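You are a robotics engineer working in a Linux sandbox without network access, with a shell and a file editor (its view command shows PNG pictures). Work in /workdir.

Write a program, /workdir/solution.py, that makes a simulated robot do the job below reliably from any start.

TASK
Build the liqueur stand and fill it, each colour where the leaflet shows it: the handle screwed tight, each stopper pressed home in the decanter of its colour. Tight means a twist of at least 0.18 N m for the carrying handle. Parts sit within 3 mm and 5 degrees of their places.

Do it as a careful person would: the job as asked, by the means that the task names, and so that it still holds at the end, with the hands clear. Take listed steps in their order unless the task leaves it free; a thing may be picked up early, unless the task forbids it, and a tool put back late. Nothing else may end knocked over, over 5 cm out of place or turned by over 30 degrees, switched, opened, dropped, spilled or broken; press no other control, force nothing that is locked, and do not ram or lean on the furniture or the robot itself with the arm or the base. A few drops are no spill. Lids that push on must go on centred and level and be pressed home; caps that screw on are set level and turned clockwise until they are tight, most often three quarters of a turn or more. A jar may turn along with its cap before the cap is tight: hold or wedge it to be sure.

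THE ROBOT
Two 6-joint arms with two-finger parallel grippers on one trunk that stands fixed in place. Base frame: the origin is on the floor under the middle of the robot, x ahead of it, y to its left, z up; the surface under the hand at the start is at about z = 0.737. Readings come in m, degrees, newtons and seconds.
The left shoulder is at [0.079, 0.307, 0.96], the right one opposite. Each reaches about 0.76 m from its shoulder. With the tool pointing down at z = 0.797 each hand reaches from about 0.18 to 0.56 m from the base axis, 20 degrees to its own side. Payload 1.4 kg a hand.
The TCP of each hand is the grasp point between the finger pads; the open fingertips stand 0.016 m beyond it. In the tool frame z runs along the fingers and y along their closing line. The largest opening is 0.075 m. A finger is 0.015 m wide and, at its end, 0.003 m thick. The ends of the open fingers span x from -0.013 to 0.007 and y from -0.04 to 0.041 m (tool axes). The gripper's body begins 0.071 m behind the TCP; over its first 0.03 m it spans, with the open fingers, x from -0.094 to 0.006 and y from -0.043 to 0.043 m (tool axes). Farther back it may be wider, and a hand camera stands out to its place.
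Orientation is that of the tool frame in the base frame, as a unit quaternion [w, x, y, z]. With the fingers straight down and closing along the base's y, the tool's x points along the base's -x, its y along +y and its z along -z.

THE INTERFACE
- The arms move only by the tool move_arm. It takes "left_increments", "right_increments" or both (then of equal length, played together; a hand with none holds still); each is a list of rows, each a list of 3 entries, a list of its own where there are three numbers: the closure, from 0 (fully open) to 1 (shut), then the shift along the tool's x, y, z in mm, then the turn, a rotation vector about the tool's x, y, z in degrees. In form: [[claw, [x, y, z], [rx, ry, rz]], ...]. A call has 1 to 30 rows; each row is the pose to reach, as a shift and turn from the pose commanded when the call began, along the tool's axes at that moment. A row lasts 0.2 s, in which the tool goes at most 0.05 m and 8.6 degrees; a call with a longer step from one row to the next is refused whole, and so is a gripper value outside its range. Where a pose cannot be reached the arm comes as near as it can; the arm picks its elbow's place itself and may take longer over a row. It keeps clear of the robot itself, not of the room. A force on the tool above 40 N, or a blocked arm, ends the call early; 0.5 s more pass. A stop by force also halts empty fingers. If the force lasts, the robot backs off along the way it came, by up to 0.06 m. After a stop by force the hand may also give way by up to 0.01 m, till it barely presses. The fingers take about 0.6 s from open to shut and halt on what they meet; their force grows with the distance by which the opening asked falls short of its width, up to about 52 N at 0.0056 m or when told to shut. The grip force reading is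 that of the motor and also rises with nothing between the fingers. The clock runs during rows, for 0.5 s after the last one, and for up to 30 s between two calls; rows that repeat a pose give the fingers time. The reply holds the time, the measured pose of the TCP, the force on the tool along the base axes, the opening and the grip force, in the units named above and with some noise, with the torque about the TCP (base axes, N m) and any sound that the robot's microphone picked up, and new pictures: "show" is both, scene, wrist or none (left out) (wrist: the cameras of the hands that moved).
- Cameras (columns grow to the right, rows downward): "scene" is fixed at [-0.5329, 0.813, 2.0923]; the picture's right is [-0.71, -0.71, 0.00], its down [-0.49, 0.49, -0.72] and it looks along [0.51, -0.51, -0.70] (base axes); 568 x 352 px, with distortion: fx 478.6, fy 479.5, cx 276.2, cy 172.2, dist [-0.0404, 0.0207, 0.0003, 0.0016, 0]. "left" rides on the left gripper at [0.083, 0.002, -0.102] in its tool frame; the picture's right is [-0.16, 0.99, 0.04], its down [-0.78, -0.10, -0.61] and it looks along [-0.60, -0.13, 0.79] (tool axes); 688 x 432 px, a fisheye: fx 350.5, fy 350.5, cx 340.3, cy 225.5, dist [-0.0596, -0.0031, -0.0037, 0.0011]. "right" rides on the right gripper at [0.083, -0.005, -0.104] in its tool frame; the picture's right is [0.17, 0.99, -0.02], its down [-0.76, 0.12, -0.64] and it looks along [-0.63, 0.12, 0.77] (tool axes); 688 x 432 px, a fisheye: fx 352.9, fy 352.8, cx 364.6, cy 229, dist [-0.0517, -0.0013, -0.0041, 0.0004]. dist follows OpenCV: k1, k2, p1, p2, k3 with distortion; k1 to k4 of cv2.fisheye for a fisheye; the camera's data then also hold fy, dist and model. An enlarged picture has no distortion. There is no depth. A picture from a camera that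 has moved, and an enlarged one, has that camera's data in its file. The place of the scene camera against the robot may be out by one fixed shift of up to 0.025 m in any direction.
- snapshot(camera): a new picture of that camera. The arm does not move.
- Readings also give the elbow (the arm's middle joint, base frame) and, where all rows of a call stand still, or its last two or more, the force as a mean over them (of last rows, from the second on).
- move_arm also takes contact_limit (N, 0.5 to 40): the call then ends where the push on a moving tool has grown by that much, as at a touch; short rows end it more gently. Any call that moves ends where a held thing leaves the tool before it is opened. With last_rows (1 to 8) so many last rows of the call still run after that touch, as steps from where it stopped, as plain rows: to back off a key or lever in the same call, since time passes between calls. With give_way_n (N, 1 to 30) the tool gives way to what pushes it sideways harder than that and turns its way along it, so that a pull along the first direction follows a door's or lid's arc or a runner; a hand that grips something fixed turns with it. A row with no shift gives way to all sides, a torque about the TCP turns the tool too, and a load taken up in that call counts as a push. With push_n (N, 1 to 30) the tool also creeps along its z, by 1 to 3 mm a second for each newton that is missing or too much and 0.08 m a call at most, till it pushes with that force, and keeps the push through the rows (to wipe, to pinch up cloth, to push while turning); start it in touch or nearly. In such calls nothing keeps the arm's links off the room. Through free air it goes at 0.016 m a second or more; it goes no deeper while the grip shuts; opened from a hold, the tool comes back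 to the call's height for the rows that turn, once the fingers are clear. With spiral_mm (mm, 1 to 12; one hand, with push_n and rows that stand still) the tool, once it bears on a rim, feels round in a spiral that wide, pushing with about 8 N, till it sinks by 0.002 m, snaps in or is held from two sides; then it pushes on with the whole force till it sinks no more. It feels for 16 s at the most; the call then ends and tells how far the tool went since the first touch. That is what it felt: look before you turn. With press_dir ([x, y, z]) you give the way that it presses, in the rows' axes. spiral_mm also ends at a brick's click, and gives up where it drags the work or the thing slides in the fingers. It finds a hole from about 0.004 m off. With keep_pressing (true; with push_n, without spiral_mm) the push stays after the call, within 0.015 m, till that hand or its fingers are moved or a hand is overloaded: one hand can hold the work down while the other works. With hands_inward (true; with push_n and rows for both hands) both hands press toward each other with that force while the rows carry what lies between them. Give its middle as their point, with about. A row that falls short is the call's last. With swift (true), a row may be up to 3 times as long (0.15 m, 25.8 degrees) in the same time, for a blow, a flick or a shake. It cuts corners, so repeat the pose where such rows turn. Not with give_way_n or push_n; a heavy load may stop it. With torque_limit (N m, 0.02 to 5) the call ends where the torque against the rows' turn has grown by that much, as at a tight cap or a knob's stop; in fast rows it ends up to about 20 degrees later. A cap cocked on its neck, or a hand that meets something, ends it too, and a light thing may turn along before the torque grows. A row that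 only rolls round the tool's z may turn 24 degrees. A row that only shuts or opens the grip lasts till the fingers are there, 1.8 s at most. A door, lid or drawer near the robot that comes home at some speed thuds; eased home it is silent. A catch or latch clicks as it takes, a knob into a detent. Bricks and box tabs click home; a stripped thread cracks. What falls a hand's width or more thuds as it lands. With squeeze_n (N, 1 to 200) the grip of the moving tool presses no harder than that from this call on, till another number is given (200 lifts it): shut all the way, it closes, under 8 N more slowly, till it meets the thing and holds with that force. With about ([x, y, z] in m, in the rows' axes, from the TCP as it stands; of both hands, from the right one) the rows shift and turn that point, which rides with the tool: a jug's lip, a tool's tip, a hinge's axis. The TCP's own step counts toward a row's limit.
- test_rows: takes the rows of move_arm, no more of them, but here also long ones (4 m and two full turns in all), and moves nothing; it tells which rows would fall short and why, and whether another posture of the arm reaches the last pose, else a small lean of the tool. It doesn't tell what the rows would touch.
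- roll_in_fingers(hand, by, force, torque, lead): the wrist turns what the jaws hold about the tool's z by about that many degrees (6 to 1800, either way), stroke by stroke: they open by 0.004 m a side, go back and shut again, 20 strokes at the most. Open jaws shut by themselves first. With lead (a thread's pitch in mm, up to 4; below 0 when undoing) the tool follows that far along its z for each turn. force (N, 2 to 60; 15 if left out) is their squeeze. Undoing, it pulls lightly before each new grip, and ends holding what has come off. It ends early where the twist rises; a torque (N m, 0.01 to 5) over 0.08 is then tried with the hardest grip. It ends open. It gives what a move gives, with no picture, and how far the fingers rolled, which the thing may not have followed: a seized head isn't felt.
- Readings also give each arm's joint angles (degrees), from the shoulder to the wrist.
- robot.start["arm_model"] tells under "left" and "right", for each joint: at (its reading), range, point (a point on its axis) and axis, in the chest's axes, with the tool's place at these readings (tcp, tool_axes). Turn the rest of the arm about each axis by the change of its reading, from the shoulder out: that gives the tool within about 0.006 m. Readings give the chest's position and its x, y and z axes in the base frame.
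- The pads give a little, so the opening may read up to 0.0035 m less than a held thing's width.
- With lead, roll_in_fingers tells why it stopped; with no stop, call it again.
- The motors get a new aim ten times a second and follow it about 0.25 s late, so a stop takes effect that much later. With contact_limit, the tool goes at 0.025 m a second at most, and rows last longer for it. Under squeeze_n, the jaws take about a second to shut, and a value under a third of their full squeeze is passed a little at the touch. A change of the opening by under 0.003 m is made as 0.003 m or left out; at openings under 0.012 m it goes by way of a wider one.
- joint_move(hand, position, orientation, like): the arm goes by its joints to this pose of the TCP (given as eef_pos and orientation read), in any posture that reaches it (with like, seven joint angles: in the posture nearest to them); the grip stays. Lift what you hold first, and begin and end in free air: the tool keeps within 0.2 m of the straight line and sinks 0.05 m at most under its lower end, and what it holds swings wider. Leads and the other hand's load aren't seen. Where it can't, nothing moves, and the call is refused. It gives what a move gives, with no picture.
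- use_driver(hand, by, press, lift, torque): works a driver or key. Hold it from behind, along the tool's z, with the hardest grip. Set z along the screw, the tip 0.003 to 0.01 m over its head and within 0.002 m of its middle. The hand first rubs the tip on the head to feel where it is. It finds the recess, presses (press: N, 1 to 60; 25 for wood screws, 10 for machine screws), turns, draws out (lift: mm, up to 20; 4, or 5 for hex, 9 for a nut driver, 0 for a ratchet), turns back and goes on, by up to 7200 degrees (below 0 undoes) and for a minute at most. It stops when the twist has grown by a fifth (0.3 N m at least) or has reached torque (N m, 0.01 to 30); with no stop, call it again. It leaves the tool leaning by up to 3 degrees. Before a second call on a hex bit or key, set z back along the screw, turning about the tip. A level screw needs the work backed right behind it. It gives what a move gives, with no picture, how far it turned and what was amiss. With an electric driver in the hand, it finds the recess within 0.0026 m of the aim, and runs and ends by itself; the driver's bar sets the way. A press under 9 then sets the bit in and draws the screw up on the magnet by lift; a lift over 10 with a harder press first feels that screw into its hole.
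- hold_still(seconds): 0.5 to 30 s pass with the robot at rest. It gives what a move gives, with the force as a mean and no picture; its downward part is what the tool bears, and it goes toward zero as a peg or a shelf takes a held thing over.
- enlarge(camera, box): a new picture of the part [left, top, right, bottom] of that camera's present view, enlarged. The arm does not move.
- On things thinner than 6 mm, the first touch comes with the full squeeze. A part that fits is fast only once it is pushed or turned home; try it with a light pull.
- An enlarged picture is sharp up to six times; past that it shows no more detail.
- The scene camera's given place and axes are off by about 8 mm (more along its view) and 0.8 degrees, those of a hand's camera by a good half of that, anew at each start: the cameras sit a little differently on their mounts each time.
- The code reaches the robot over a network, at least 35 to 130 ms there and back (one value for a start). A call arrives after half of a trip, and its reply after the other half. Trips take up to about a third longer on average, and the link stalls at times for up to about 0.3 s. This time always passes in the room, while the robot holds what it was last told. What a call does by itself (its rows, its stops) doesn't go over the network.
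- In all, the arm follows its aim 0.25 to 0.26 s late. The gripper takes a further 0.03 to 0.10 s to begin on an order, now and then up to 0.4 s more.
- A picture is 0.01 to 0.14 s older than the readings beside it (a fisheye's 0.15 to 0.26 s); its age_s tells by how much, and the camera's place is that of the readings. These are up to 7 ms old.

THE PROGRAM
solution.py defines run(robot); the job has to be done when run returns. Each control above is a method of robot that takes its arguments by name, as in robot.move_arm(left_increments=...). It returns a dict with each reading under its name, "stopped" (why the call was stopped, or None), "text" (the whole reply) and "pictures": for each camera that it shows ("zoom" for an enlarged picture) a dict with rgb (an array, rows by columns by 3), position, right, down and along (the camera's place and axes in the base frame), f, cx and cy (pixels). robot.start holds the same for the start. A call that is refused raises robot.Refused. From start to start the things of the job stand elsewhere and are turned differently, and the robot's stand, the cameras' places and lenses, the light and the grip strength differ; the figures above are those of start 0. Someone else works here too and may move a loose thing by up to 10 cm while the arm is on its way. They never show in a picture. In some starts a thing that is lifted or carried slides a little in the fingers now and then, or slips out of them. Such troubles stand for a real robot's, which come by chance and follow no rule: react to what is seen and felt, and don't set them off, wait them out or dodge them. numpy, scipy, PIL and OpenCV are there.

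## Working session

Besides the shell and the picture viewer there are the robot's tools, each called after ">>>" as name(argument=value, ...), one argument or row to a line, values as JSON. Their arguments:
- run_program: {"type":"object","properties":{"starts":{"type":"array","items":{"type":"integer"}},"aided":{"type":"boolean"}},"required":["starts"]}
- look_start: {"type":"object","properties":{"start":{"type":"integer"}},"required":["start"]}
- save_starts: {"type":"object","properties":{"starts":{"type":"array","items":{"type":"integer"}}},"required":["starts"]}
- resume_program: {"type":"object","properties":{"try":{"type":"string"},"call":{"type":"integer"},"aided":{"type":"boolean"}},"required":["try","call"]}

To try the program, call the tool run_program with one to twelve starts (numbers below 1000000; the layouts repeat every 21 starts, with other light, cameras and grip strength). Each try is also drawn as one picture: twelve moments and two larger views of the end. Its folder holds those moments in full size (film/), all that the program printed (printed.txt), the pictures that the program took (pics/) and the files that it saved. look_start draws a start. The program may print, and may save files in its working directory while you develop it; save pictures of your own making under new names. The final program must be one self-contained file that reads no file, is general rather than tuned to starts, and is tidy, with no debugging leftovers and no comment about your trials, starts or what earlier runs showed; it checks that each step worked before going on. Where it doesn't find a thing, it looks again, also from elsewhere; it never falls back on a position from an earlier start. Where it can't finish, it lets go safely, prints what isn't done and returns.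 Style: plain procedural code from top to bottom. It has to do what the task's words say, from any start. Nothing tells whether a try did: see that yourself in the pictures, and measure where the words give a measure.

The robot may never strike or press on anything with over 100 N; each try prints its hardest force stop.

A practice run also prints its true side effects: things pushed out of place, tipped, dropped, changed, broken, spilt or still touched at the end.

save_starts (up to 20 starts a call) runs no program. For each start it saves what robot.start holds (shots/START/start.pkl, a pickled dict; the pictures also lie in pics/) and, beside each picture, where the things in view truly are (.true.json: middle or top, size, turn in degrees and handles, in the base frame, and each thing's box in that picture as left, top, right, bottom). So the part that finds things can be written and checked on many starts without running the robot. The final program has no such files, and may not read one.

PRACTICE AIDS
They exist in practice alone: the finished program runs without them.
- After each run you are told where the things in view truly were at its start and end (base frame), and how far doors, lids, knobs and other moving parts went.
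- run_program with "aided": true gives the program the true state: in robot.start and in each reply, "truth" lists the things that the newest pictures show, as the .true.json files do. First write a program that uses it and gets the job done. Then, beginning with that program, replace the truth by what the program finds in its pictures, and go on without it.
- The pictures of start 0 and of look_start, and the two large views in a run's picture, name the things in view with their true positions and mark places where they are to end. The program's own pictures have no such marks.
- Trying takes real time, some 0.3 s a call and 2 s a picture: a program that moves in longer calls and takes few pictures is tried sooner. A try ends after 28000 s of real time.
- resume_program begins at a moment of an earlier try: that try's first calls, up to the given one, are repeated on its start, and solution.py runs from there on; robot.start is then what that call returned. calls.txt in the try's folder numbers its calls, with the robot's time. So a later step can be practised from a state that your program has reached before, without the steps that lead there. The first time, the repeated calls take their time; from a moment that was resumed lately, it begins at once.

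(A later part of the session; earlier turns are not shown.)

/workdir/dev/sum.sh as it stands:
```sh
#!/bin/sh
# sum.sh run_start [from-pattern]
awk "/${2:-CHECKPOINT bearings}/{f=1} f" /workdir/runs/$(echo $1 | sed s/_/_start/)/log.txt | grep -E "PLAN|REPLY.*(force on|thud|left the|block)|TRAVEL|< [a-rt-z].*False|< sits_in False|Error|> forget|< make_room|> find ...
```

```bash
cd /workdir; cat dev/shim.py; grep -n "^def " src/*.py | awk -F: '{print $1":"$2":"$3}' | sed 's/def //' | cut -c1-110 | awk '{printf "%s\n",$0}' | sed 's#src/##' | cut -d'(' -f1 | tr '\n' ' '
```

```text
# ======== dev instrumentation
import time, pickle, os, sys, traceback
np.set_printoptions(precision=2,suppress=True,linewidth=220)
DEV={'clock':0,'n':0,'t0':time.time(),'fits':[],'views':[],'log':open('log.txt','w'),'depth':0}
def log(*a):
    print(f"[{DEV['n']:4d} {DEV.get('clock',0):6.1f} {time.time()-DEV['t0']:5.0f}]"+' '*DEV['depth'],*a,file=DEV['log'],flush=True)
class Spy:
    def __init__(s,robot): s.r=robot;s.start=robot.start;s.Refused=robot.Refused
    def __getattr__(s,name):
        def f(**k):
            r=getattr(s.r,name)(**k);DEV['n']+=1;DEV['clock']=r.get('clock',DEV.get('clock',0));DEV['r']=r
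            if r.get('truth'): DEV['truth']=r['truth']
            if r.get('stopped') or 'sound' in r.get('text','').lower() or 'heard' in r.get('text','').lower() or set(k)&{'push_n','torque_limit','contact_limit'}:
                log('REPLY',{a:b for a,b in k.items() if 'incr' not in a},' / '.join(l for l in r['text'].split('\n') if not l.startswith(('left_','right_','chest','clock')))[:500])
            return r
        return f
def _short(x):
    if isinstance(x,dict): return x.get('kind','view' if 'rgb' in x else 'dict')+(str(x.get('colour') or '')) if 'count' not in x else f"match {x['match']:.2f}/{x['count']}"
    if isinstance(x,np.ndarray): return str(x[:3,3]*1000) if x.shape==(4,4) else str(x) if x.size<8 else f'arr{x.shape}'
    if isinstance(x,float): return f'{x:.4g}'
    if isinstance(x,(list,tuple)): return '('+','.join(_short(y) for y in x[:8])+')'
    return str(x)[:60]
def trace(*names):
    for name in names:
        if name not in globals(): continue
        def w(*a,_f=globals()[name],_n=name,**k):
            log('>',_n,*map(_short,a));DEV['depth']+=1;t=time.process_time()
            try: r=_f(*a,**k)
            finally: DEV['depth']-=1
            log('<',_n,_short(r),f'cpu {time.process_time()-t:.1f}');return r
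        globals()[name]=w
_look,_fit,_glide,_adjust=look,fit,glide,adjust_arms
def bare(t): return {k:v for k,v in t.items() if k in('kind','T','box','rough','colour','opening','mounted')}
def look(hand,*a,**k):
    v=_look(hand,*a,**k)
    if v: v['n']=DEV['n'];DEV['views'].append(dict({k:x for k,x in v.items() if k not in('rgb','cache')},by=sys._getframe(1).f_code.co_name,scale=world['scale'],table=world['table'],things=[bare(t) for t in world['things']]))
    return v
def fit(view,thing,*a,**k):
    f=_fit(view,thing,*a,**k)
    if f:
        fr=sys._getframe(1)
        while fr.f_code.co_name in('best_fit','resting_fit','<genexpr>','<listcomp>','w'): fr=fr.f_back
        c=f['centre'];d=((f['T']@c)[:3,3]-(thing['T']@c)[:3,3])*1000
        DEV['fits'].append(dict(n=view['n'],kind=thing['kind'],T0=thing['T'],T=f['T'],X=f['X'],match=f['match'],by=fr.f_code.co_name,pix=project(view,to_world(f['X'],seen_outline(view,thing,f['X'],7)[0])).astype(np.float32)))
        if DEV.get('fitlog',1) and fr.f_code.co_name not in('scan','discover'): log('  fit',fr.f_code.co_name,thing['kind'],f"{f['match']:.2f}/{f['count']}",'d',d,'axis',np.degrees(f['T'][:3,2]),'foot',(f['T'][:3,3]-[0,0,world['table']])*1000)
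    return f
def glide(hand,T,*a,**k):
    T0=tool_pose(hand);r=_glide(hand,T,*a,**k);N=tool_pose(hand)
    log('  glide',hand[0],(T[:3,3]-T0[:3,3])*1000,'miss',(N[:3,3]-T[:3,3])*1000,np.degrees(turn_vector(N[:3,:3]@T[:3,:3].T)),'F',arms[hand]['force'],arms[hand]['torque'],'w',round(arms[hand]['width']*1000,1),r or '')
    return r
def adjust_arms():
    m=_adjust();log('  adjust',m[-12:].round(1),round(world['scale']*244,1),round(world['table'],4));return m
def checkpoint(name):
    w={k:v for k,v in world.items() if k not in('robot','views')}
    pickle.dump((w,{h:{k:v for k,v in a.items() if k!='lens'}|{'lens':dict(a['lens'],rgb=np.zeros((432,688,0)))} for h,a in arms.items()},DEV['n']),open(f"ck_{DEV['n']}.pkl",'wb'));log('CHECKPOINT',name,DEV['n'])
def restore(robot,path):
    w,a,n=pickle.load(open(path,'rb'));world.update(w,robot=robot);arms.update(a);DEV['n']=n
def finish():
    pickle.dump((DEV['views'],DEV['fits']),open('fits.pkl','wb'));log('END cpu',time.process_time())
def truth_things(tr,base):
    out=[]
    for t in tr:
        k=t['name'].split()[-1];th={'kind':k};a=np.radians(t['yaw'])
        if k in SLAB: th['T']=pose([*t['centre'][:2],t['foot_top_z'][0]],about(2,a))
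        elif t['tilt']<45: th['T']=pose([*t['centre'][:2],t['foot_top_z'][0]])
        else:
            R=about(2,a+(np.pi if k=='stopper' else 0))@about(1,np.pi/2);th['T']=pose([*t['centre'][:2],t['foot_top_z'][0]+radius_of(k)],R)@pose((0,0,-height_of(k)/2))
        out.append(th)
    B=[t for t in out if t['kind']=='base'][0]['T'];C=pose(base['T'][:3,3],about(2,wrap(yaw_of(base['T'])-yaw_of(B),np.pi)*.3))@pose(-B[:3,3])
    return [dict(t,T=C@t['T']) for t in out if t['kind']!='base']
def inventory():
    for t in world['things']: log('  have',t['kind'],t.get('colour'),middle_of(t)*1000,'up' if upright(t) else 'lying',round(t.get('match',0),2))
_plan=plan_move
def plan_move(*a):
    t=time.process_time();m=_plan(*a)
    m=dict({'to':a[1]},**m)
    log('PLAN',a[0][0]['kind'],round(m['cost'],2),m.get('hand'),'direct' if m['to'] is a[1] else 'RELAY '+m['to']['host']['kind'],_short(m.get('tool')),m['tool'][:3,2] if 'tool' in m else '','to',_short(pose_of(m['to'])),f'cpu {time.process_time()-t:.0f}');return m
_carry=carry_out
def carry_out(m):
    checkpoint('move '+m['thing']['kind']);log('MOVE',m['thing']['kind'],round(m['cost'],2),m['hand'],m['to']['host']['kind'],_short(m['tool']),m['tool'][:3,2],m['tool'][:3,1],'grip',_short(m['T']),round(m['opening']*1000));return _carry(m)
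trace('find_base','calibrate','pick','lead_in','sits_in','forget','take_stock','scan','read_plan','find_front','set_aside','bring','screw_in','press_home','make_room','fetch_early','handy_pose','sink','find_stand_again','push_down')
_travel=travel
def travel(h,q):
    t=time.process_time();r=_travel(h,q)
    if not r or time.process_time()-t>5: log('  TRAVEL',h,r,f'cpu {time.process_time()-t:.0f}')
    return r
_run=run
def run(robot):
    try: main(Spy(robot))
    except Exception: log(traceback.format_exc());print('CRASH',traceback.format_exc().strip().split('\n')[-1])
    finally: finish()
10_head.py:29:unit 10_head.py:34:length 10_head.py:38:turn 10_head.py:45:turn_vector 10_head.py:49:about 10_head.py:61:pose 10_head.py:70:rotate 10_head.py:74:inverse 10_head.py:79:nudge 10_head.py:84:as_nudge 10_head.py:88:shifted 10_head.py:92:to_world 10_head.py:96:to_local 10_head.py:100:align 10_head.py:106:between 10_head.py:112:yaw_of 10_head.py:116:wrap 15_arm.py:24:link_frames 15_arm.py:32:solve_joints 15_arm.py:48:leeway 15_arm.py:55:sag 15_arm.py:69:true_frames 15_arm.py:75:tool_at 15_arm.py:79:tool_pose 15_arm.py:84:camera_mount 15_arm.py:88:joints_for 15_arm.py:95:pushing_down 20_shapes.py:41:sized 20_shapes.py:45:height_of 20_shapes.py:49:radius_of 20_shapes.py:53:middle_of 20_shapes.py:57:upright 20_shapes.py:61:bounds 20_shapes.py:76:corners_of 20_shapes.py:80:box_distance 20_shapes.py:85:turned_distance 20_shapes.py:101:finger_distance 20_shapes.py:111:distance 20_shapes.py:131:hides 20_shapes.py:146:line_points 20_shapes.py:153:ring_points 20_shapes.py:162:turned_outline 20_shapes.py:187:slab_outline 20_shapes.py:206:finger_outline 20_shapes.py:212:on_plan 20_shapes.py:217:leaflet_outline 20_shapes.py:223:outline 30_fit.py:3:project 30_fit.py:8:in_picture 30_fit.py:12:sample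 30_fit.py:19:contrast 30_fit.py:27:unhidden 30_fit.py:38:seen_outline 30_fit.py:49:pixels_and_normals 30_fit.py:55:edge_profiles 30_fit.py:67:nearest_edges 30_fit.py:78:edge_map 30_fit.py:94:edge_support 30_fit.py:101:slide_outline 30_fit.py:116:fit 30_fit.py:155:best_of 32_calibrate.py:3:note_sighting 32_calibrate.py:14:adjust_arms 34_clear.py:19:placed_balls 34_clear.py:24:hand_balls 34_clear.py:31:thing_balls 34_clear.py:40:arm_balls 34_clear.py:50:obstacles 34_clear.py:54:clearance 34_clear.py:67:over_table 34_clear.py:71:room_around 34_clear.py:82:effort 34_clear.py:87:tightness 34_clear.py:94:route 40_move.py:3:read_pose 40_move.py:8:picture_pose 40_move.py:12:take_readings 40_move.py:24:wake_up 40_move.py:37:play 40_move.py:54:paced 40_move.py:65:travel 40_move.py:79:glide 40_move.py:85:trim 40_move.py:92:settle 40_move.py:104:set_fingers 40_move.py:109:still_holds 40_move.py:113:look 40_move.py:131:place_view 40_move.py:138:look_at 40_move.py:142:viewpoints 40_move.py:160:park 45_base.py:3:plane_grid 45_base.py:8:peaks 45_base.py:14:four_hole_poses 45_base.py:40:spot_base 45_base.py:57:go_and_see 45_base.py:67:find_base 45_base.py:77:sight_fingers 45_base.py:86:spread_out 45_base.py:98:table_colour 45_base.py:108:calibrate 50_find.py:12:sort_of 50_find.py:16:has_tint 50_find.py:25:probes 50_find.py:35:silhouette 50_find.py:43:tint_of 50_find.py:49:unexplained 50_find.py:61:ground 50_find.py:72:resting_poses 50_find.py:82:templates 50_find.py:92:outline_support 50_find.py:106:likely_poses 50_find.py:143:level_axes 50_find.py:148:best_fit 50_find.py:166:resting_fit 50_find.py:174:guesses 55_survey.py:3:known 55_survey.py:7:is_known 55_survey.py:11:loose_things 55_survey.py:15:nearness 55_survey.py:19:forget 55_survey.py:25:matches 55_survey.py:29:visible 55_survey.py:34:share_shown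 55_survey.py:39:measure 55_survey.py:47:is_over_table 55_survey.py:51:discover 55_survey.py:75:read_plan 55_survey.py:91:discover_leaflet 55_survey.py:102:scan 55_survey.py:128:note_bare_table 55_survey.py:139:missing 55_survey.py:143:hand_for 55_survey.py:149:take_stock 55_survey.py:164:label_votes 55_survey.py:178:find_front 60_grips.py:16:width_at 60_grips.py:21:plate_webs 60_grips.py:28:grips_of 60_grips.py:48:slanting_grips 60_grips.py:63:any_grips 60_grips.py:71:some_grips 60_grips.py:75:plain_grips 60_grips.py:81:spins_of 60_grips.py:86:way_out 60_grips.py:91:backed_off 60_grips.py:95:rate_tools 60_grips.py:119:rate_grips 70_handle.py:4:pose_of 70_handle.py:8:carried 70_handle.py:16:measure_in_hand 70_handle.py:31:move_stand 70_handle.py:38:measure_stand 70_handle.py:47:measure_host 70_handle.py:54:find_stand_again 70_handle.py:64:rise 70_handle.py:70:let_go 70_handle.py:77:has_dropped 70_handle.py:86:grasp 70_handle.py:115:pick 70_handle.py:130:grip_now 70_handle.py:135:tool_over 70_handle.py:140:line_up 70_handle.py:158:sink 70_handle.py:180:lead_in 70_handle.py:199:sits_in 75_plan.py:10:place_costs 75_plan.py:14:best_grip 75_plan.py:27:on_table 75_plan.py:31:spare_places 75_plan.py:53:cheapest 75_plan.py:57:moves_to 75_plan.py:65:later_costs 75_plan.py:77:plan_move 75_plan.py:100:cost_among 75_plan.py:109:move_away 75_plan.py:117:make_room 75_plan.py:127:set_aside 75_plan.py:138:carry_out 75_plan.py:151:hands_are_free 75_plan.py:155:working_cost 75_plan.py:166:in_the_way 75_plan.py:173:handy_pose 75_plan.py:189:fetch_early 75_plan.py:206:sliding_grip 75_plan.py:218:slide_stand 75_plan.py:237:easiest_order 75_plan.py:247:next_move 75_plan.py:259:bring 80_fasten.py:9:best_stroke 80_fasten.py:22:swing 80_fasten.py:27:handle_gap 80_fasten.py:37:tighten 80_fasten.py:47:screw_in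 80_fasten.py:85:pressing_grip 80_fasten.py:98:push_down 80_fasten.py:111:press_home 90_run.py:3:hole 90_run.py:8:get_bearings 90_run.py:25:build 90_run.py:61:withdraw 90_run.py:68:run 
```

>>> run_program(
  starts=[151,164,149,157,161,163,154,166],
  aided=true,
)

```text
start 151: the program ran to its end; ended at 1204 s after 787 calls; force stops 0; side effects: none; picture: runs/027_start151/film.png
truly, at the start (base frame, m): liqueur stand base middle [0.586, -0.057, 0.778], turned -93.0 degrees; brass pillar middle [0.422, 0.436, 0.768], turned 173.0 degrees; brass pillar middle [0.484, 0.103, 0.768], turned -158.0 degrees; brass pillar middle [0.547, 0.374, 0.768], turned -168.0 degrees; brass pillar middle [0.381, 0.166, 0.768], turned 18.0 degrees; gallery plate middle [0.711, 0.291, 0.771], turned 95.0 degrees; opaline glass middle [0.433, -0.193, 0.772], turned -20.0 degrees; opaline glass middle [0.727, 0.018, 0.772], turned 70.0 degrees; opaline glass middle [0.485, -0.383, 0.772], turned 128.0 degrees; opaline glass middle [0.495, -0.229, 0.772], turned -36.0 degrees; opaline glass middle [0.427, 0.022, 0.772], turned 129.0 degrees; opaline glass middle [0.703, -0.501, 0.772], turned -6.0 degrees; opaline decanter middle [0.602, -0.357, 0.802], turned -75.0 degrees; opaline decanter middle [0.524, -0.29, 0.802], turned -99.0 degrees; carrying handle middle [0.752, -0.266, 0.76], turned 90.0 degrees; stopper middle [0.431, 0.069, 0.757], turned -63.0 degrees
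truly, at the end (base frame, m): liqueur stand base middle [0.56, -0.034, 0.778], turned -110.0 degrees; brass pillar middle [0.532, 0.084, 0.779], turned 25.0 degrees; brass pillar middle [0.588, -0.15, 0.779], turned 146.0 degrees; brass pillar middle [0.657, 0.039, 0.779], turned 86.0 degrees; brass pillar middle [0.464, -0.106, 0.779], turned -95.0 degrees; gallery plate middle [0.56, -0.033, 0.796], turned 70.0 degrees; opaline glass middle [0.631, 0.002, 0.795], turned -6.0 degrees; opaline glass middle [0.592, -0.106, 0.795], turned 98.0 degrees; opaline glass middle [0.612, -0.051, 0.795], turned -179.0 degrees; opaline glass middle [0.527, 0.039, 0.795], turned 53.0 degrees; opaline glass middle [0.508, -0.016, 0.795], turned 150.0 degrees; opaline glass middle [0.489, -0.067, 0.795], turned 63.0 degrees; opaline decanter middle [0.578, 0.018, 0.825], turned -72.0 degrees; opaline decanter middle [0.54, -0.084, 0.825], turned -54.0 degrees; carrying handle middle [0.56, -0.034, 0.856], turned 40.0 degrees; stopper middle [0.578, 0.018, 0.888], turned 84.0 degrees
The stand is built and filled.

start 164: the program ran to its end; ended at 1153 s after 738 calls; force stops 0; side effects: none; picture: runs/027_start164/film.png
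truly, at the start (base frame, m): liqueur stand base middle [0.639, 0.03, 0.764], turned -97.0 degrees; brass pillar middle [0.453, 0.327, 0.756], turned 146.0 degrees; brass pillar middle [0.462, 0.134, 0.756], turned 107.0 degrees; brass pillar middle [0.531, 0.141, 0.756], turned -17.0 degrees; brass pillar middle [0.485, 0.01, 0.756], turned 177.0 degrees; gallery plate middle [0.693, 0.285, 0.756], turned -107.0 degrees; opaline glass middle [0.447, 0.087, 0.759], turned 73.0 degrees; opaline glass middle [0.458, -0.088, 0.759], turned -107.0 degrees; opaline glass middle [0.403, -0.183, 0.759], turned -59.0 degrees; opaline glass middle [0.481, -0.037, 0.759], turned -77.0 degrees; opaline glass middle [0.666, -0.247, 0.759], turned 53.0 degrees; opaline glass middle [0.565, -0.156, 0.759], turned 82.0 degrees; opaline decanter middle [0.747, -0.408, 0.788], turned -9.0 degrees; opaline decanter middle [0.672, -0.16, 0.788], turned 133.0 degrees; carrying handle middle [0.535, -0.365, 0.748], turned -35.0 degrees; stopper middle [0.469, 0.39, 0.744], turned -119.0 degrees
truly, at the end (base frame, m): liqueur stand base middle [0.604, 0.029, 0.764], turned -80.0 degrees; brass pillar middle [0.525, 0.113, 0.766], turned -156.0 degrees; brass pillar middle [0.65, 0.135, 0.766], turned 174.0 degrees; brass pillar middle [0.683, -0.055, 0.766], turned -36.0 degrees; brass pillar middle [0.557, -0.077, 0.766], turned 145.0 degrees; gallery plate middle [0.604, 0.029, 0.782], turned -80.0 degrees; opaline glass middle [0.553, 0.021, 0.781], turned 48.0 degrees; opaline glass middle [0.561, -0.034, 0.781], turned -161.0 degrees; opaline glass middle [0.543, 0.073, 0.781], turned 3.0 degrees; opaline glass middle [0.656, 0.039, 0.781], turned -82.0 degrees; opaline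 glass middle [0.666, -0.014, 0.781], turned 67.0 degrees; opaline glass middle [0.646, 0.092, 0.781], turned 96.0 degrees; opaline decanter middle [0.613, -0.022, 0.81], turned 58.0 degrees; opaline decanter middle [0.595, 0.081, 0.81], turned 95.0 degrees; carrying handle middle [0.604, 0.029, 0.84], turned -36.0 degrees; stopper middle [0.613, -0.022, 0.869], turned 164.0 degrees
The stand is built and filled.

start 149: the program ran to its end; ended at 1096 s after 745 calls; force stops 0; side effects: none; picture: runs/027_start149/film.png
truly, at the start (base frame, m): liqueur stand base middle [0.532, -0.204, 0.778], turned -93.0 degrees; brass pillar middle [0.335, -0.034, 0.768], turned -93.0 degrees; brass pillar middle [0.465, 0.188, 0.768], turned -163.0 degrees; brass pillar middle [0.337, 0.029, 0.768], turned -113.0 degrees; brass pillar middle [0.396, 0.23, 0.768], turned -55.0 degrees; gallery plate middle [0.58, 0.101, 0.767], turned -105.0 degrees; opaline glass middle [0.661, -0.248, 0.772], turned -156.0 degrees; opaline glass middle [0.336, -0.661, 0.772], turned -153.0 degrees; opaline glass middle [0.524, -0.498, 0.772], turned 78.0 degrees; opaline glass middle [0.606, -0.455, 0.772], turned 132.0 degrees; opaline glass middle [0.518, -0.429, 0.772], turned 174.0 degrees; opaline glass middle [0.37, -0.291, 0.772], turned 52.0 degrees; opaline decanter middle [0.328, -0.202, 0.804], turned 110.0 degrees; opaline decanter middle [0.605, -0.589, 0.804], turned -80.0 degrees; carrying handle middle [0.477, -0.671, 0.759], turned -148.0 degrees; stopper middle [0.44, -0.025, 0.755], turned -60.0 degrees
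truly, at the end (base frame, m): liqueur stand base middle [0.511, -0.206, 0.778], turned -104.0 degrees; brass pillar middle [0.553, -0.328, 0.779], turned -113.0 degrees; brass pillar middle [0.606, -0.118, 0.779], turned 170.0 degrees; brass pillar middle [0.415, -0.292, 0.779], turned 1.0 degrees; brass pillar middle [0.468, -0.083, 0.779], turned -11.0 degrees; gallery plate middle [0.51, -0.205, 0.798], turned -104.0 degrees; opaline glass middle [0.439, -0.25, 0.796], turned -94.0 degrees; opaline glass middle [0.469, -0.132, 0.796], turned -76.0 degrees; opaline glass middle [0.453, -0.191, 0.796], turned 96.0 degrees; opaline glass middle [0.582, -0.16, 0.796], turned 115.0 degrees; opaline glass middle [0.552, -0.278, 0.796], turned 179.0 degrees; opaline glass middle [0.567, -0.22, 0.796], turned 73.0 degrees; opaline decanter middle [0.495, -0.261, 0.829], turned -108.0 degrees; opaline decanter middle [0.525, -0.148, 0.829], turned -104.0 degrees; carrying handle middle [0.511, -0.206, 0.863], turned -104.0 degrees; stopper middle [0.495, -0.261, 0.895], turned -169.0 degrees
The stand is built and filled.

start 157: the program ran to its end; ended at 1089 s after 699 calls; force stops 0; side effects: none; picture: runs/027_start157/film.png
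truly, at the start (base frame, m): liqueur stand base middle [0.546, -0.149, 0.77], turned -91.0 degrees; brass pillar middle [0.542, 0.047, 0.76], turned -106.0 degrees; brass pillar middle [0.395, 0.107, 0.76], turned -19.0 degrees; brass pillar middle [0.579, 0.325, 0.76], turned -52.0 degrees; brass pillar middle [0.536, 0.231, 0.76], turned -74.0 degrees; gallery plate middle [0.678, 0.12, 0.76], turned 69.0 degrees; opaline glass middle [0.569, -0.345, 0.764], turned -174.0 degrees; opaline glass middle [0.587, -0.407, 0.764], turned 145.0 degrees; opaline glass middle [0.396, -0.328, 0.764], turned 72.0 degrees; opaline glass middle [0.696, -0.225, 0.764], turned -62.0 degrees; opaline glass middle [0.375, -0.46, 0.764], turned -120.0 degrees; opaline glass middle [0.66, -0.594, 0.764], turned -151.0 degrees; opaline decanter middle [0.396, -0.193, 0.796], turned -10.0 degrees; opaline decanter middle [0.642, -0.465, 0.796], turned -20.0 degrees; carrying handle middle [0.557, -0.497, 0.752], turned -111.0 degrees; stopper middle [0.523, 0.146, 0.748], turned 91.0 degrees
truly, at the end (base frame, m): liqueur stand base middle [0.531, -0.131, 0.77], turned -80.0 degrees; brass pillar middle [0.619, -0.223, 0.771], turned -63.0 degrees; brass pillar middle [0.48, -0.248, 0.771], turned -33.0 degrees; brass pillar middle [0.582, -0.013, 0.771], turned -34.0 degrees; brass pillar middle [0.443, -0.038, 0.771], turned -113.0 degrees; gallery plate middle [0.53, -0.13, 0.79], turned 100.0 degrees; opaline glass middle [0.598, -0.179, 0.788], turned -151.0 degrees; opaline glass middle [0.587, -0.121, 0.788], turned 167.0 degrees; opaline glass middle [0.577, -0.062, 0.788], turned -1.0 degrees; opaline glass middle [0.484, -0.198, 0.788], turned -105.0 degrees;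 opaline glass middle [0.474, -0.141, 0.788], turned 119.0 degrees; opaline glass middle [0.464, -0.081, 0.788], turned -127.0 degrees; opaline decanter middle [0.52, -0.075, 0.82], turned 10.0 degrees; opaline decanter middle [0.54, -0.187, 0.82], turned 68.0 degrees; carrying handle middle [0.531, -0.131, 0.854], turned 50.0 degrees; stopper middle [0.52, -0.075, 0.887], turned 96.0 degrees
The stand is built and filled.

start 161: the program ran to its end; ended at 1298 s after 821 calls; force stops 0; side effects: none; picture: runs/027_start161/film.png
truly, at the start (base frame, m): liqueur stand base middle [0.552, -0.147, 0.784], turned -2.0 degrees; brass pillar middle [0.502, 0.04, 0.774], turned -11.0 degrees; brass pillar middle [0.389, 0.052, 0.774], turned 20.0 degrees; brass pillar middle [0.384, 0.004, 0.774], turned -144.0 degrees; brass pillar middle [0.527, 0.177, 0.757], turned 85.0 degrees; gallery plate middle [0.644, 0.116, 0.775], turned -99.0 degrees; opaline glass middle [0.432, -0.275, 0.778], turned -11.0 degrees; opaline glass middle [0.632, -0.47, 0.778], turned -132.0 degrees; opaline glass middle [0.482, -0.362, 0.778], turned 2.0 degrees; opaline glass middle [0.471, -0.415, 0.778], turned -58.0 degrees; opaline glass middle [0.56, -0.379, 0.778], turned -67.0 degrees; opaline glass middle [0.418, -0.383, 0.778], turned 1.0 degrees; opaline decanter middle [0.406, -0.498, 0.811], turned 119.0 degrees; opaline decanter middle [0.49, -0.617, 0.811], turned -103.0 degrees; carrying handle middle [0.642, -0.566, 0.766], turned -12.0 degrees; stopper middle [0.407, 0.199, 0.762], turned -42.0 degrees
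truly, at the end (base frame, m): liqueur stand base middle [0.552, -0.148, 0.784], turned -3.0 degrees; brass pillar middle [0.664, -0.081, 0.786], turned 10.0 degrees; brass pillar middle [0.657, -0.224, 0.786], turned 12.0 degrees; brass pillar middle [0.447, -0.071, 0.786], turned 31.0 degrees; brass pillar middle [0.44, -0.214, 0.786], turned 49.0 degrees; gallery plate middle [0.553, -0.147, 0.804], turned 177.0 degrees; opaline glass middle [0.551, -0.207, 0.803], turned -29.0 degrees; opaline glass middle [0.488, -0.204, 0.803], turned -54.0 degrees; opaline glass middle [0.612, -0.208, 0.803], turned 81.0 degrees; opaline glass middle [0.495, -0.086, 0.803], turned -45.0 degrees; opaline glass middle [0.618, -0.091, 0.803], turned -72.0 degrees; opaline glass middle [0.555, -0.089, 0.803], turned 66.0 degrees; opaline decanter middle [0.61, -0.15, 0.835], turned 98.0 degrees; opaline decanter middle [0.496, -0.145, 0.835], turned -68.0 degrees; carrying handle middle [0.552, -0.148, 0.87], turned 12.0 degrees; stopper middle [0.61, -0.15, 0.902], turned 128.0 degrees
The stand is built and filled.

start 163: the program ran to its end; ended at 731 s after 433 calls; force stops 0; side effects: none; picture: runs/027_start163/film.png
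truly, at the start (base frame, m): liqueur stand base middle [0.546, -0.074, 0.773], turned 93.0 degrees; brass pillar middle [0.455, 0.251, 0.763], turned 171.0 degrees; brass pillar middle [0.41, 0.012, 0.763], turned 158.0 degrees; brass pillar middle [0.452, 0.197, 0.763], turned 125.0 degrees; brass pillar middle [0.367, 0.046, 0.763], turned 150.0 degrees; gallery plate middle [0.588, 0.25, 0.761], turned -92.0 degrees; opaline glass middle [0.743, -0.289, 0.767], turned 106.0 degrees; opaline glass middle [0.707, -0.127, 0.767], turned -74.0 degrees; opaline glass middle [0.483, -0.516, 0.767], turned -73.0 degrees; opaline glass middle [0.417, -0.273, 0.767], turned -77.0 degrees; opaline glass middle [0.65, -0.253, 0.767], turned 77.0 degrees; opaline glass middle [0.479, -0.256, 0.767], turned -51.0 degrees; opaline decanter middle [0.505, -0.407, 0.799], turned -53.0 degrees; opaline decanter middle [0.402, -0.083, 0.799], turned 176.0 degrees; carrying handle middle [0.652, -0.426, 0.755], turned -128.0 degrees; stopper middle [0.419, -0.216, 0.751], turned -87.0 degrees
truly, at the end (base frame, m): liqueur stand base middle [0.59, -0.022, 0.773], turned 94.0 degrees; brass pillar middle [0.653, 0.088, 0.774], turned 140.0 degrees; brass pillar middle [0.527, -0.131, 0.774], turned -57.0 degrees; brass pillar middle [0.514, 0.079, 0.774], turned 104.0 degrees; brass pillar middle [0.666, -0.123, 0.774], turned 140.0 degrees; gallery plate middle [0.591, -0.023, 0.792], turned -86.0 degrees; opaline glass middle [0.743, -0.289, 0.767], turned 106.0 degrees; opaline glass middle [0.707, -0.127, 0.767], turned -74.0 degrees; opaline glass middle [0.483, -0.516, 0.767], turned -73.0 degrees; opaline glass middle [0.417, -0.273, 0.767], turned -77.0 degrees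; opaline glass middle [0.65, -0.253, 0.767], turned 77.0 degrees; opaline glass middle [0.479, -0.256, 0.767], turned -51.0 degrees; opaline decanter middle [0.505, -0.407, 0.799], turned -53.0 degrees; opaline decanter middle [0.431, -0.338, 0.799], turned 143.0 degrees; carrying handle middle [0.59, -0.022, 0.856], turned 132.0 degrees; stopper middle [0.419, -0.216, 0.751], turned -87.0 degrees
Not done: putting each glass in its place, and all that follows it.

start 154: the program ran to its end; ended at 1403 s after 876 calls; force stops 0; side effects: none; picture: runs/027_start154/film.png
truly, at the start (base frame, m): liqueur stand base middle [0.549, -0.156, 0.78], turned 145.0 degrees; brass pillar middle [0.316, 0.013, 0.77], turned -160.0 degrees; brass pillar middle [0.296, 0.088, 0.77], turned -50.0 degrees; brass pillar middle [0.431, 0.331, 0.77], turned -9.0 degrees; brass pillar middle [0.419, 0.16, 0.77], turned -37.0 degrees; gallery plate middle [0.568, 0.16, 0.768], turned 101.0 degrees; opaline glass middle [0.363, -0.388, 0.774], turned -58.0 degrees; opaline glass middle [0.486, -0.373, 0.774], turned -79.0 degrees; opaline glass middle [0.586, -0.471, 0.774], turned 157.0 degrees; opaline glass middle [0.729, -0.424, 0.774], turned -84.0 degrees; opaline glass middle [0.67, -0.421, 0.774], turned 102.0 degrees; opaline glass middle [0.378, -0.262, 0.774], turned 118.0 degrees; opaline decanter middle [0.543, -0.357, 0.806], turned 128.0 degrees; opaline decanter middle [0.404, -0.582, 0.806], turned -106.0 degrees; carrying handle middle [0.547, -0.564, 0.762], turned 117.0 degrees; stopper middle [0.296, 0.268, 0.758], turned 97.0 degrees
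truly, at the end (base frame, m): liqueur stand base middle [0.549, -0.156, 0.78], turned 145.0 degrees; brass pillar middle [0.422, -0.153, 0.781], turned -62.0 degrees; brass pillar middle [0.597, -0.274, 0.781], turned -146.0 degrees; brass pillar middle [0.502, -0.039, 0.781], turned -115.0 degrees; gallery plate middle [0.549, -0.156, 0.799], turned 145.0 degrees; opaline glass middle [0.565, -0.237, 0.798], turned -102.0 degrees; opaline glass middle [0.517, -0.204, 0.798], turned -60.0 degrees; opaline glass middle [0.467, -0.168, 0.798], turned 163.0 degrees; opaline glass middle [0.533, -0.075, 0.798], turned -77.0 degrees; opaline glass middle [0.631, -0.142, 0.798], turned 175.0 degrees; opaline glass middle [0.583, -0.109, 0.798], turned 108.0 degrees; opaline decanter middle [0.594, -0.189, 0.83], turned 171.0 degrees; opaline decanter middle [0.503, -0.125, 0.83], turned -108.0 degrees; carrying handle middle [0.549, -0.156, 0.863], turned -60.0 degrees; stopper middle [0.594, -0.189, 0.894], turned -153.0 degrees; stopper middle [0.503, -0.125, 0.894], turned 115.0 degrees
The stand is built and filled.

start 166: the program ran to its end; ended at 1223 s after 814 calls; force stops 0; side effects: none; picture: runs/027_start166/film.png
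truly, at the start (base frame, m): liqueur stand base middle [0.553, -0.093, 0.778], turned -8.0 degrees; brass pillar middle [0.351, -0.016, 0.768], turned -63.0 degrees; brass pillar middle [0.411, 0.056, 0.752], turned -95.0 degrees; brass pillar middle [0.403, 0.336, 0.768], turned 172.0 degrees; brass pillar middle [0.405, 0.201, 0.768], turned 0.0 degrees; gallery plate middle [0.558, 0.16, 0.768], turned -66.0 degrees; opaline glass middle [0.728, -0.414, 0.773], turned 80.0 degrees; opaline glass middle [0.643, -0.432, 0.773], turned -72.0 degrees; opaline glass middle [0.538, -0.254, 0.773], turned -57.0 degrees; opaline glass middle [0.499, -0.408, 0.773], turned 21.0 degrees; opaline glass middle [0.389, -0.186, 0.773], turned -160.0 degrees; opaline glass middle [0.542, -0.517, 0.773], turned -88.0 degrees; opaline decanter middle [0.681, -0.282, 0.805], turned -100.0 degrees; opaline decanter middle [0.409, -0.315, 0.805], turned -34.0 degrees; carrying handle middle [0.566, -0.321, 0.76], turned 30.0 degrees; stopper middle [0.294, 0.19, 0.757], turned 12.0 degrees
truly, at the end (base frame, m): liqueur stand base middle [0.55, -0.095, 0.778], turned -9.0 degrees; brass pillar middle [0.644, -0.182, 0.78], turned -50.0 degrees; brass pillar middle [0.434, -0.147, 0.78], turned 110.0 degrees; brass pillar middle [0.457, -0.008, 0.78], turned -91.0 degrees; brass pillar middle [0.667, -0.042, 0.78], turned -27.0 degrees; gallery plate middle [0.55, -0.094, 0.798], turned -10.0 degrees; opaline glass middle [0.502, -0.026, 0.796], turned 102.0 degrees; opaline glass middle [0.619, -0.046, 0.796], turned -102.0 degrees; opaline glass middle [0.561, -0.037, 0.796], turned -169.0 degrees; opaline glass middle [0.541, -0.151, 0.796], turned -151.0 degrees; opaline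 glass middle [0.6, -0.162, 0.796], turned -102.0 degrees; opaline glass middle [0.482, -0.141, 0.796], turned -97.0 degrees; opaline decanter middle [0.495, -0.085, 0.829], turned -108.0 degrees; opaline decanter middle [0.607, -0.103, 0.829], turned 84.0 degrees; carrying handle middle [0.55, -0.095, 0.862], turned -72.0 degrees; stopper middle [0.294, 0.19, 0.757], turned 12.0 degrees
Not done: pressing the stoppers home, and all that follows it.
```

```bash
cd /workdir/dev; ./sum.sh 027_163; echo ======; ./sum.sh 027_166 | tail -30; for s in 151 164 149 157 161 154; do echo == $s; ./sum.sh 027_$s | grep -v PLAN; done
```

```text
79 > forget decanterblue
79 < pick False
101 PLAN pillar 1.27 left direct [459.64 250 772] [ 0 0 -0] to [621 32 748]
105 > forget stopperblue
119 > find_stand_again left
171 PLAN pillar 1.37 right direct [371.55 42 771] [ 0 0 -0] to [ 672 -126 754]
200 PLAN pillar 0.94 left direct [459.17 195 773] [ 0 -0 -0] to [523 76 748]
223 PLAN pillar 0.89 right direct [419.8 10 773] [-0. -0. -1.] to [ 539 -134 749]
246 PLAN plate 1.18 left direct [594.4 248 763] [ 0 -0 -0] to [599 -22 791]
270 PLAN handle 2.04 right direct [ 631.01 -464 763] [ 0 0 -0] to [599 -25 798]
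431 PLAN glass inf None direct None to [657.26 -20.18 760]
431 < make_room dict
431 < bring None
======
564 > forget glasspink
586 PLAN glass 0.93 right direct [ 540.49 -512 803] [ 0 -0 -0] to [ 477 -139 769 ]
609 PLAN decanter 1.03 right direct [ 405.45 -311 854] [ 0 -0 -0 ] to [ 602 -100 768]
637 PLAN decanter 0.65 right direct [ 676.3 -278 854] [ 0 0 -0] to [489 -81 770]
662 PLAN stopper 2.08 right direct [ 359.6 -113 767] [ 0 0 -0] to [603 -99 876]
705 PLAN stopper 1.96 right direct [278.58 188 767] [ 0 0 -0] to [490 -81 876]
714 < pick False
714 PLAN stopper 1.97 right direct [279.07 187 765] [ 0 0 -0] to [490 -81 876]
724 < pick False
724 PLAN stopper 2.02 right direct [278.39 188 766] [ 0 0 -0] to [490 -81 876]
732 < pick False
732 PLAN stopper 2.15 right direct [278.91 187 765] [ 0 0 -0] to [490 -81 876]
742 < pick False
742 PLAN stopper 2.37 right direct [277.47 188 766] [ 0 0 -0] to [490 -81 876]
752 < pick False
752 PLAN stopper 2.05 right direct [278.14 188 766] [ 0 0 -0] to [490 -81 876]
760 < pick False
760 PLAN stopper 2.44 right direct [278.26 188 766 ] [ 0 0 -0] to [490 -81 876]
768 < pick False
768 PLAN stopper 2.36 right direct [277. 188.01 768] [ 0 0 -0] to [490 -81 876]
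776 < pick False
776 PLAN stopper 2.92 right direct [277.93 188 765] [ 0 0 -0] to [490 -81 876]
786 < pick False
786 PLAN stopper 2.63 right direct [277.1 188 766] [ 0 0 -0] to [490 -81 876]
796 < pick False
796 PLAN stopper 2.82 right direct [277.24 187 768] [ 0 0 -0] to [490 -81 876]
804 < pick False
804 PLAN stopper 2.9 right direct [278.51 187 768 ] [ 0 0 -0] to [490 -81 876]
812 < pick False
812 < bring None
== 151
254 > find_stand_again right
297 > find_stand_again left
312 > find_stand_again left
== 164
224 > find_stand_again left
260 > find_stand_again left
275 > find_stand_again right
== 149
271 > find_stand_again right
284 > find_stand_again right
517 REPLY {} right joints allow a turn about the tool's z of: [110.0, -130.0] / stopped in row 5 (right hand): the held thing left
517 TRAVEL right False
517 < lead_in False
518 > forget glassblue
591 > forget decanterblue
591 < pick False
== 157
207 > find_stand_again left
236 > find_stand_again right
249 > find_stand_again right
549 REPLY {} right joints allow a turn about the tool's z of: [110.0, -120.0] / stopped in row 5 (right hand): the held thing left
550 > forget decanterblue
550 < pick False
== 161
194 < pick False
221 < pick False
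319 > find_stand_again left
331 > find_stand_again left
574 > forget glassblue
574 < pick False
580 > forget glassblue
580 < pick False
== 154
431 > forget glassblue
432 > forget glassblue
432 < pick False
460 > forget glasspink
499 > forget glasspink
499 < pick False
506 > forget decanterblue
510 > forget glassblue
660 > find_stand_again right
667 > find_stand_again right
678 > find_stand_again right
680 < lead_in False
709 > find_stand_again right
716 > find_stand_again right
723 > find_stand_again right
725 < lead_in False
752 > find_stand_again right
759 > find_stand_again right
770 > find_stand_again right
774 < lead_in False
```

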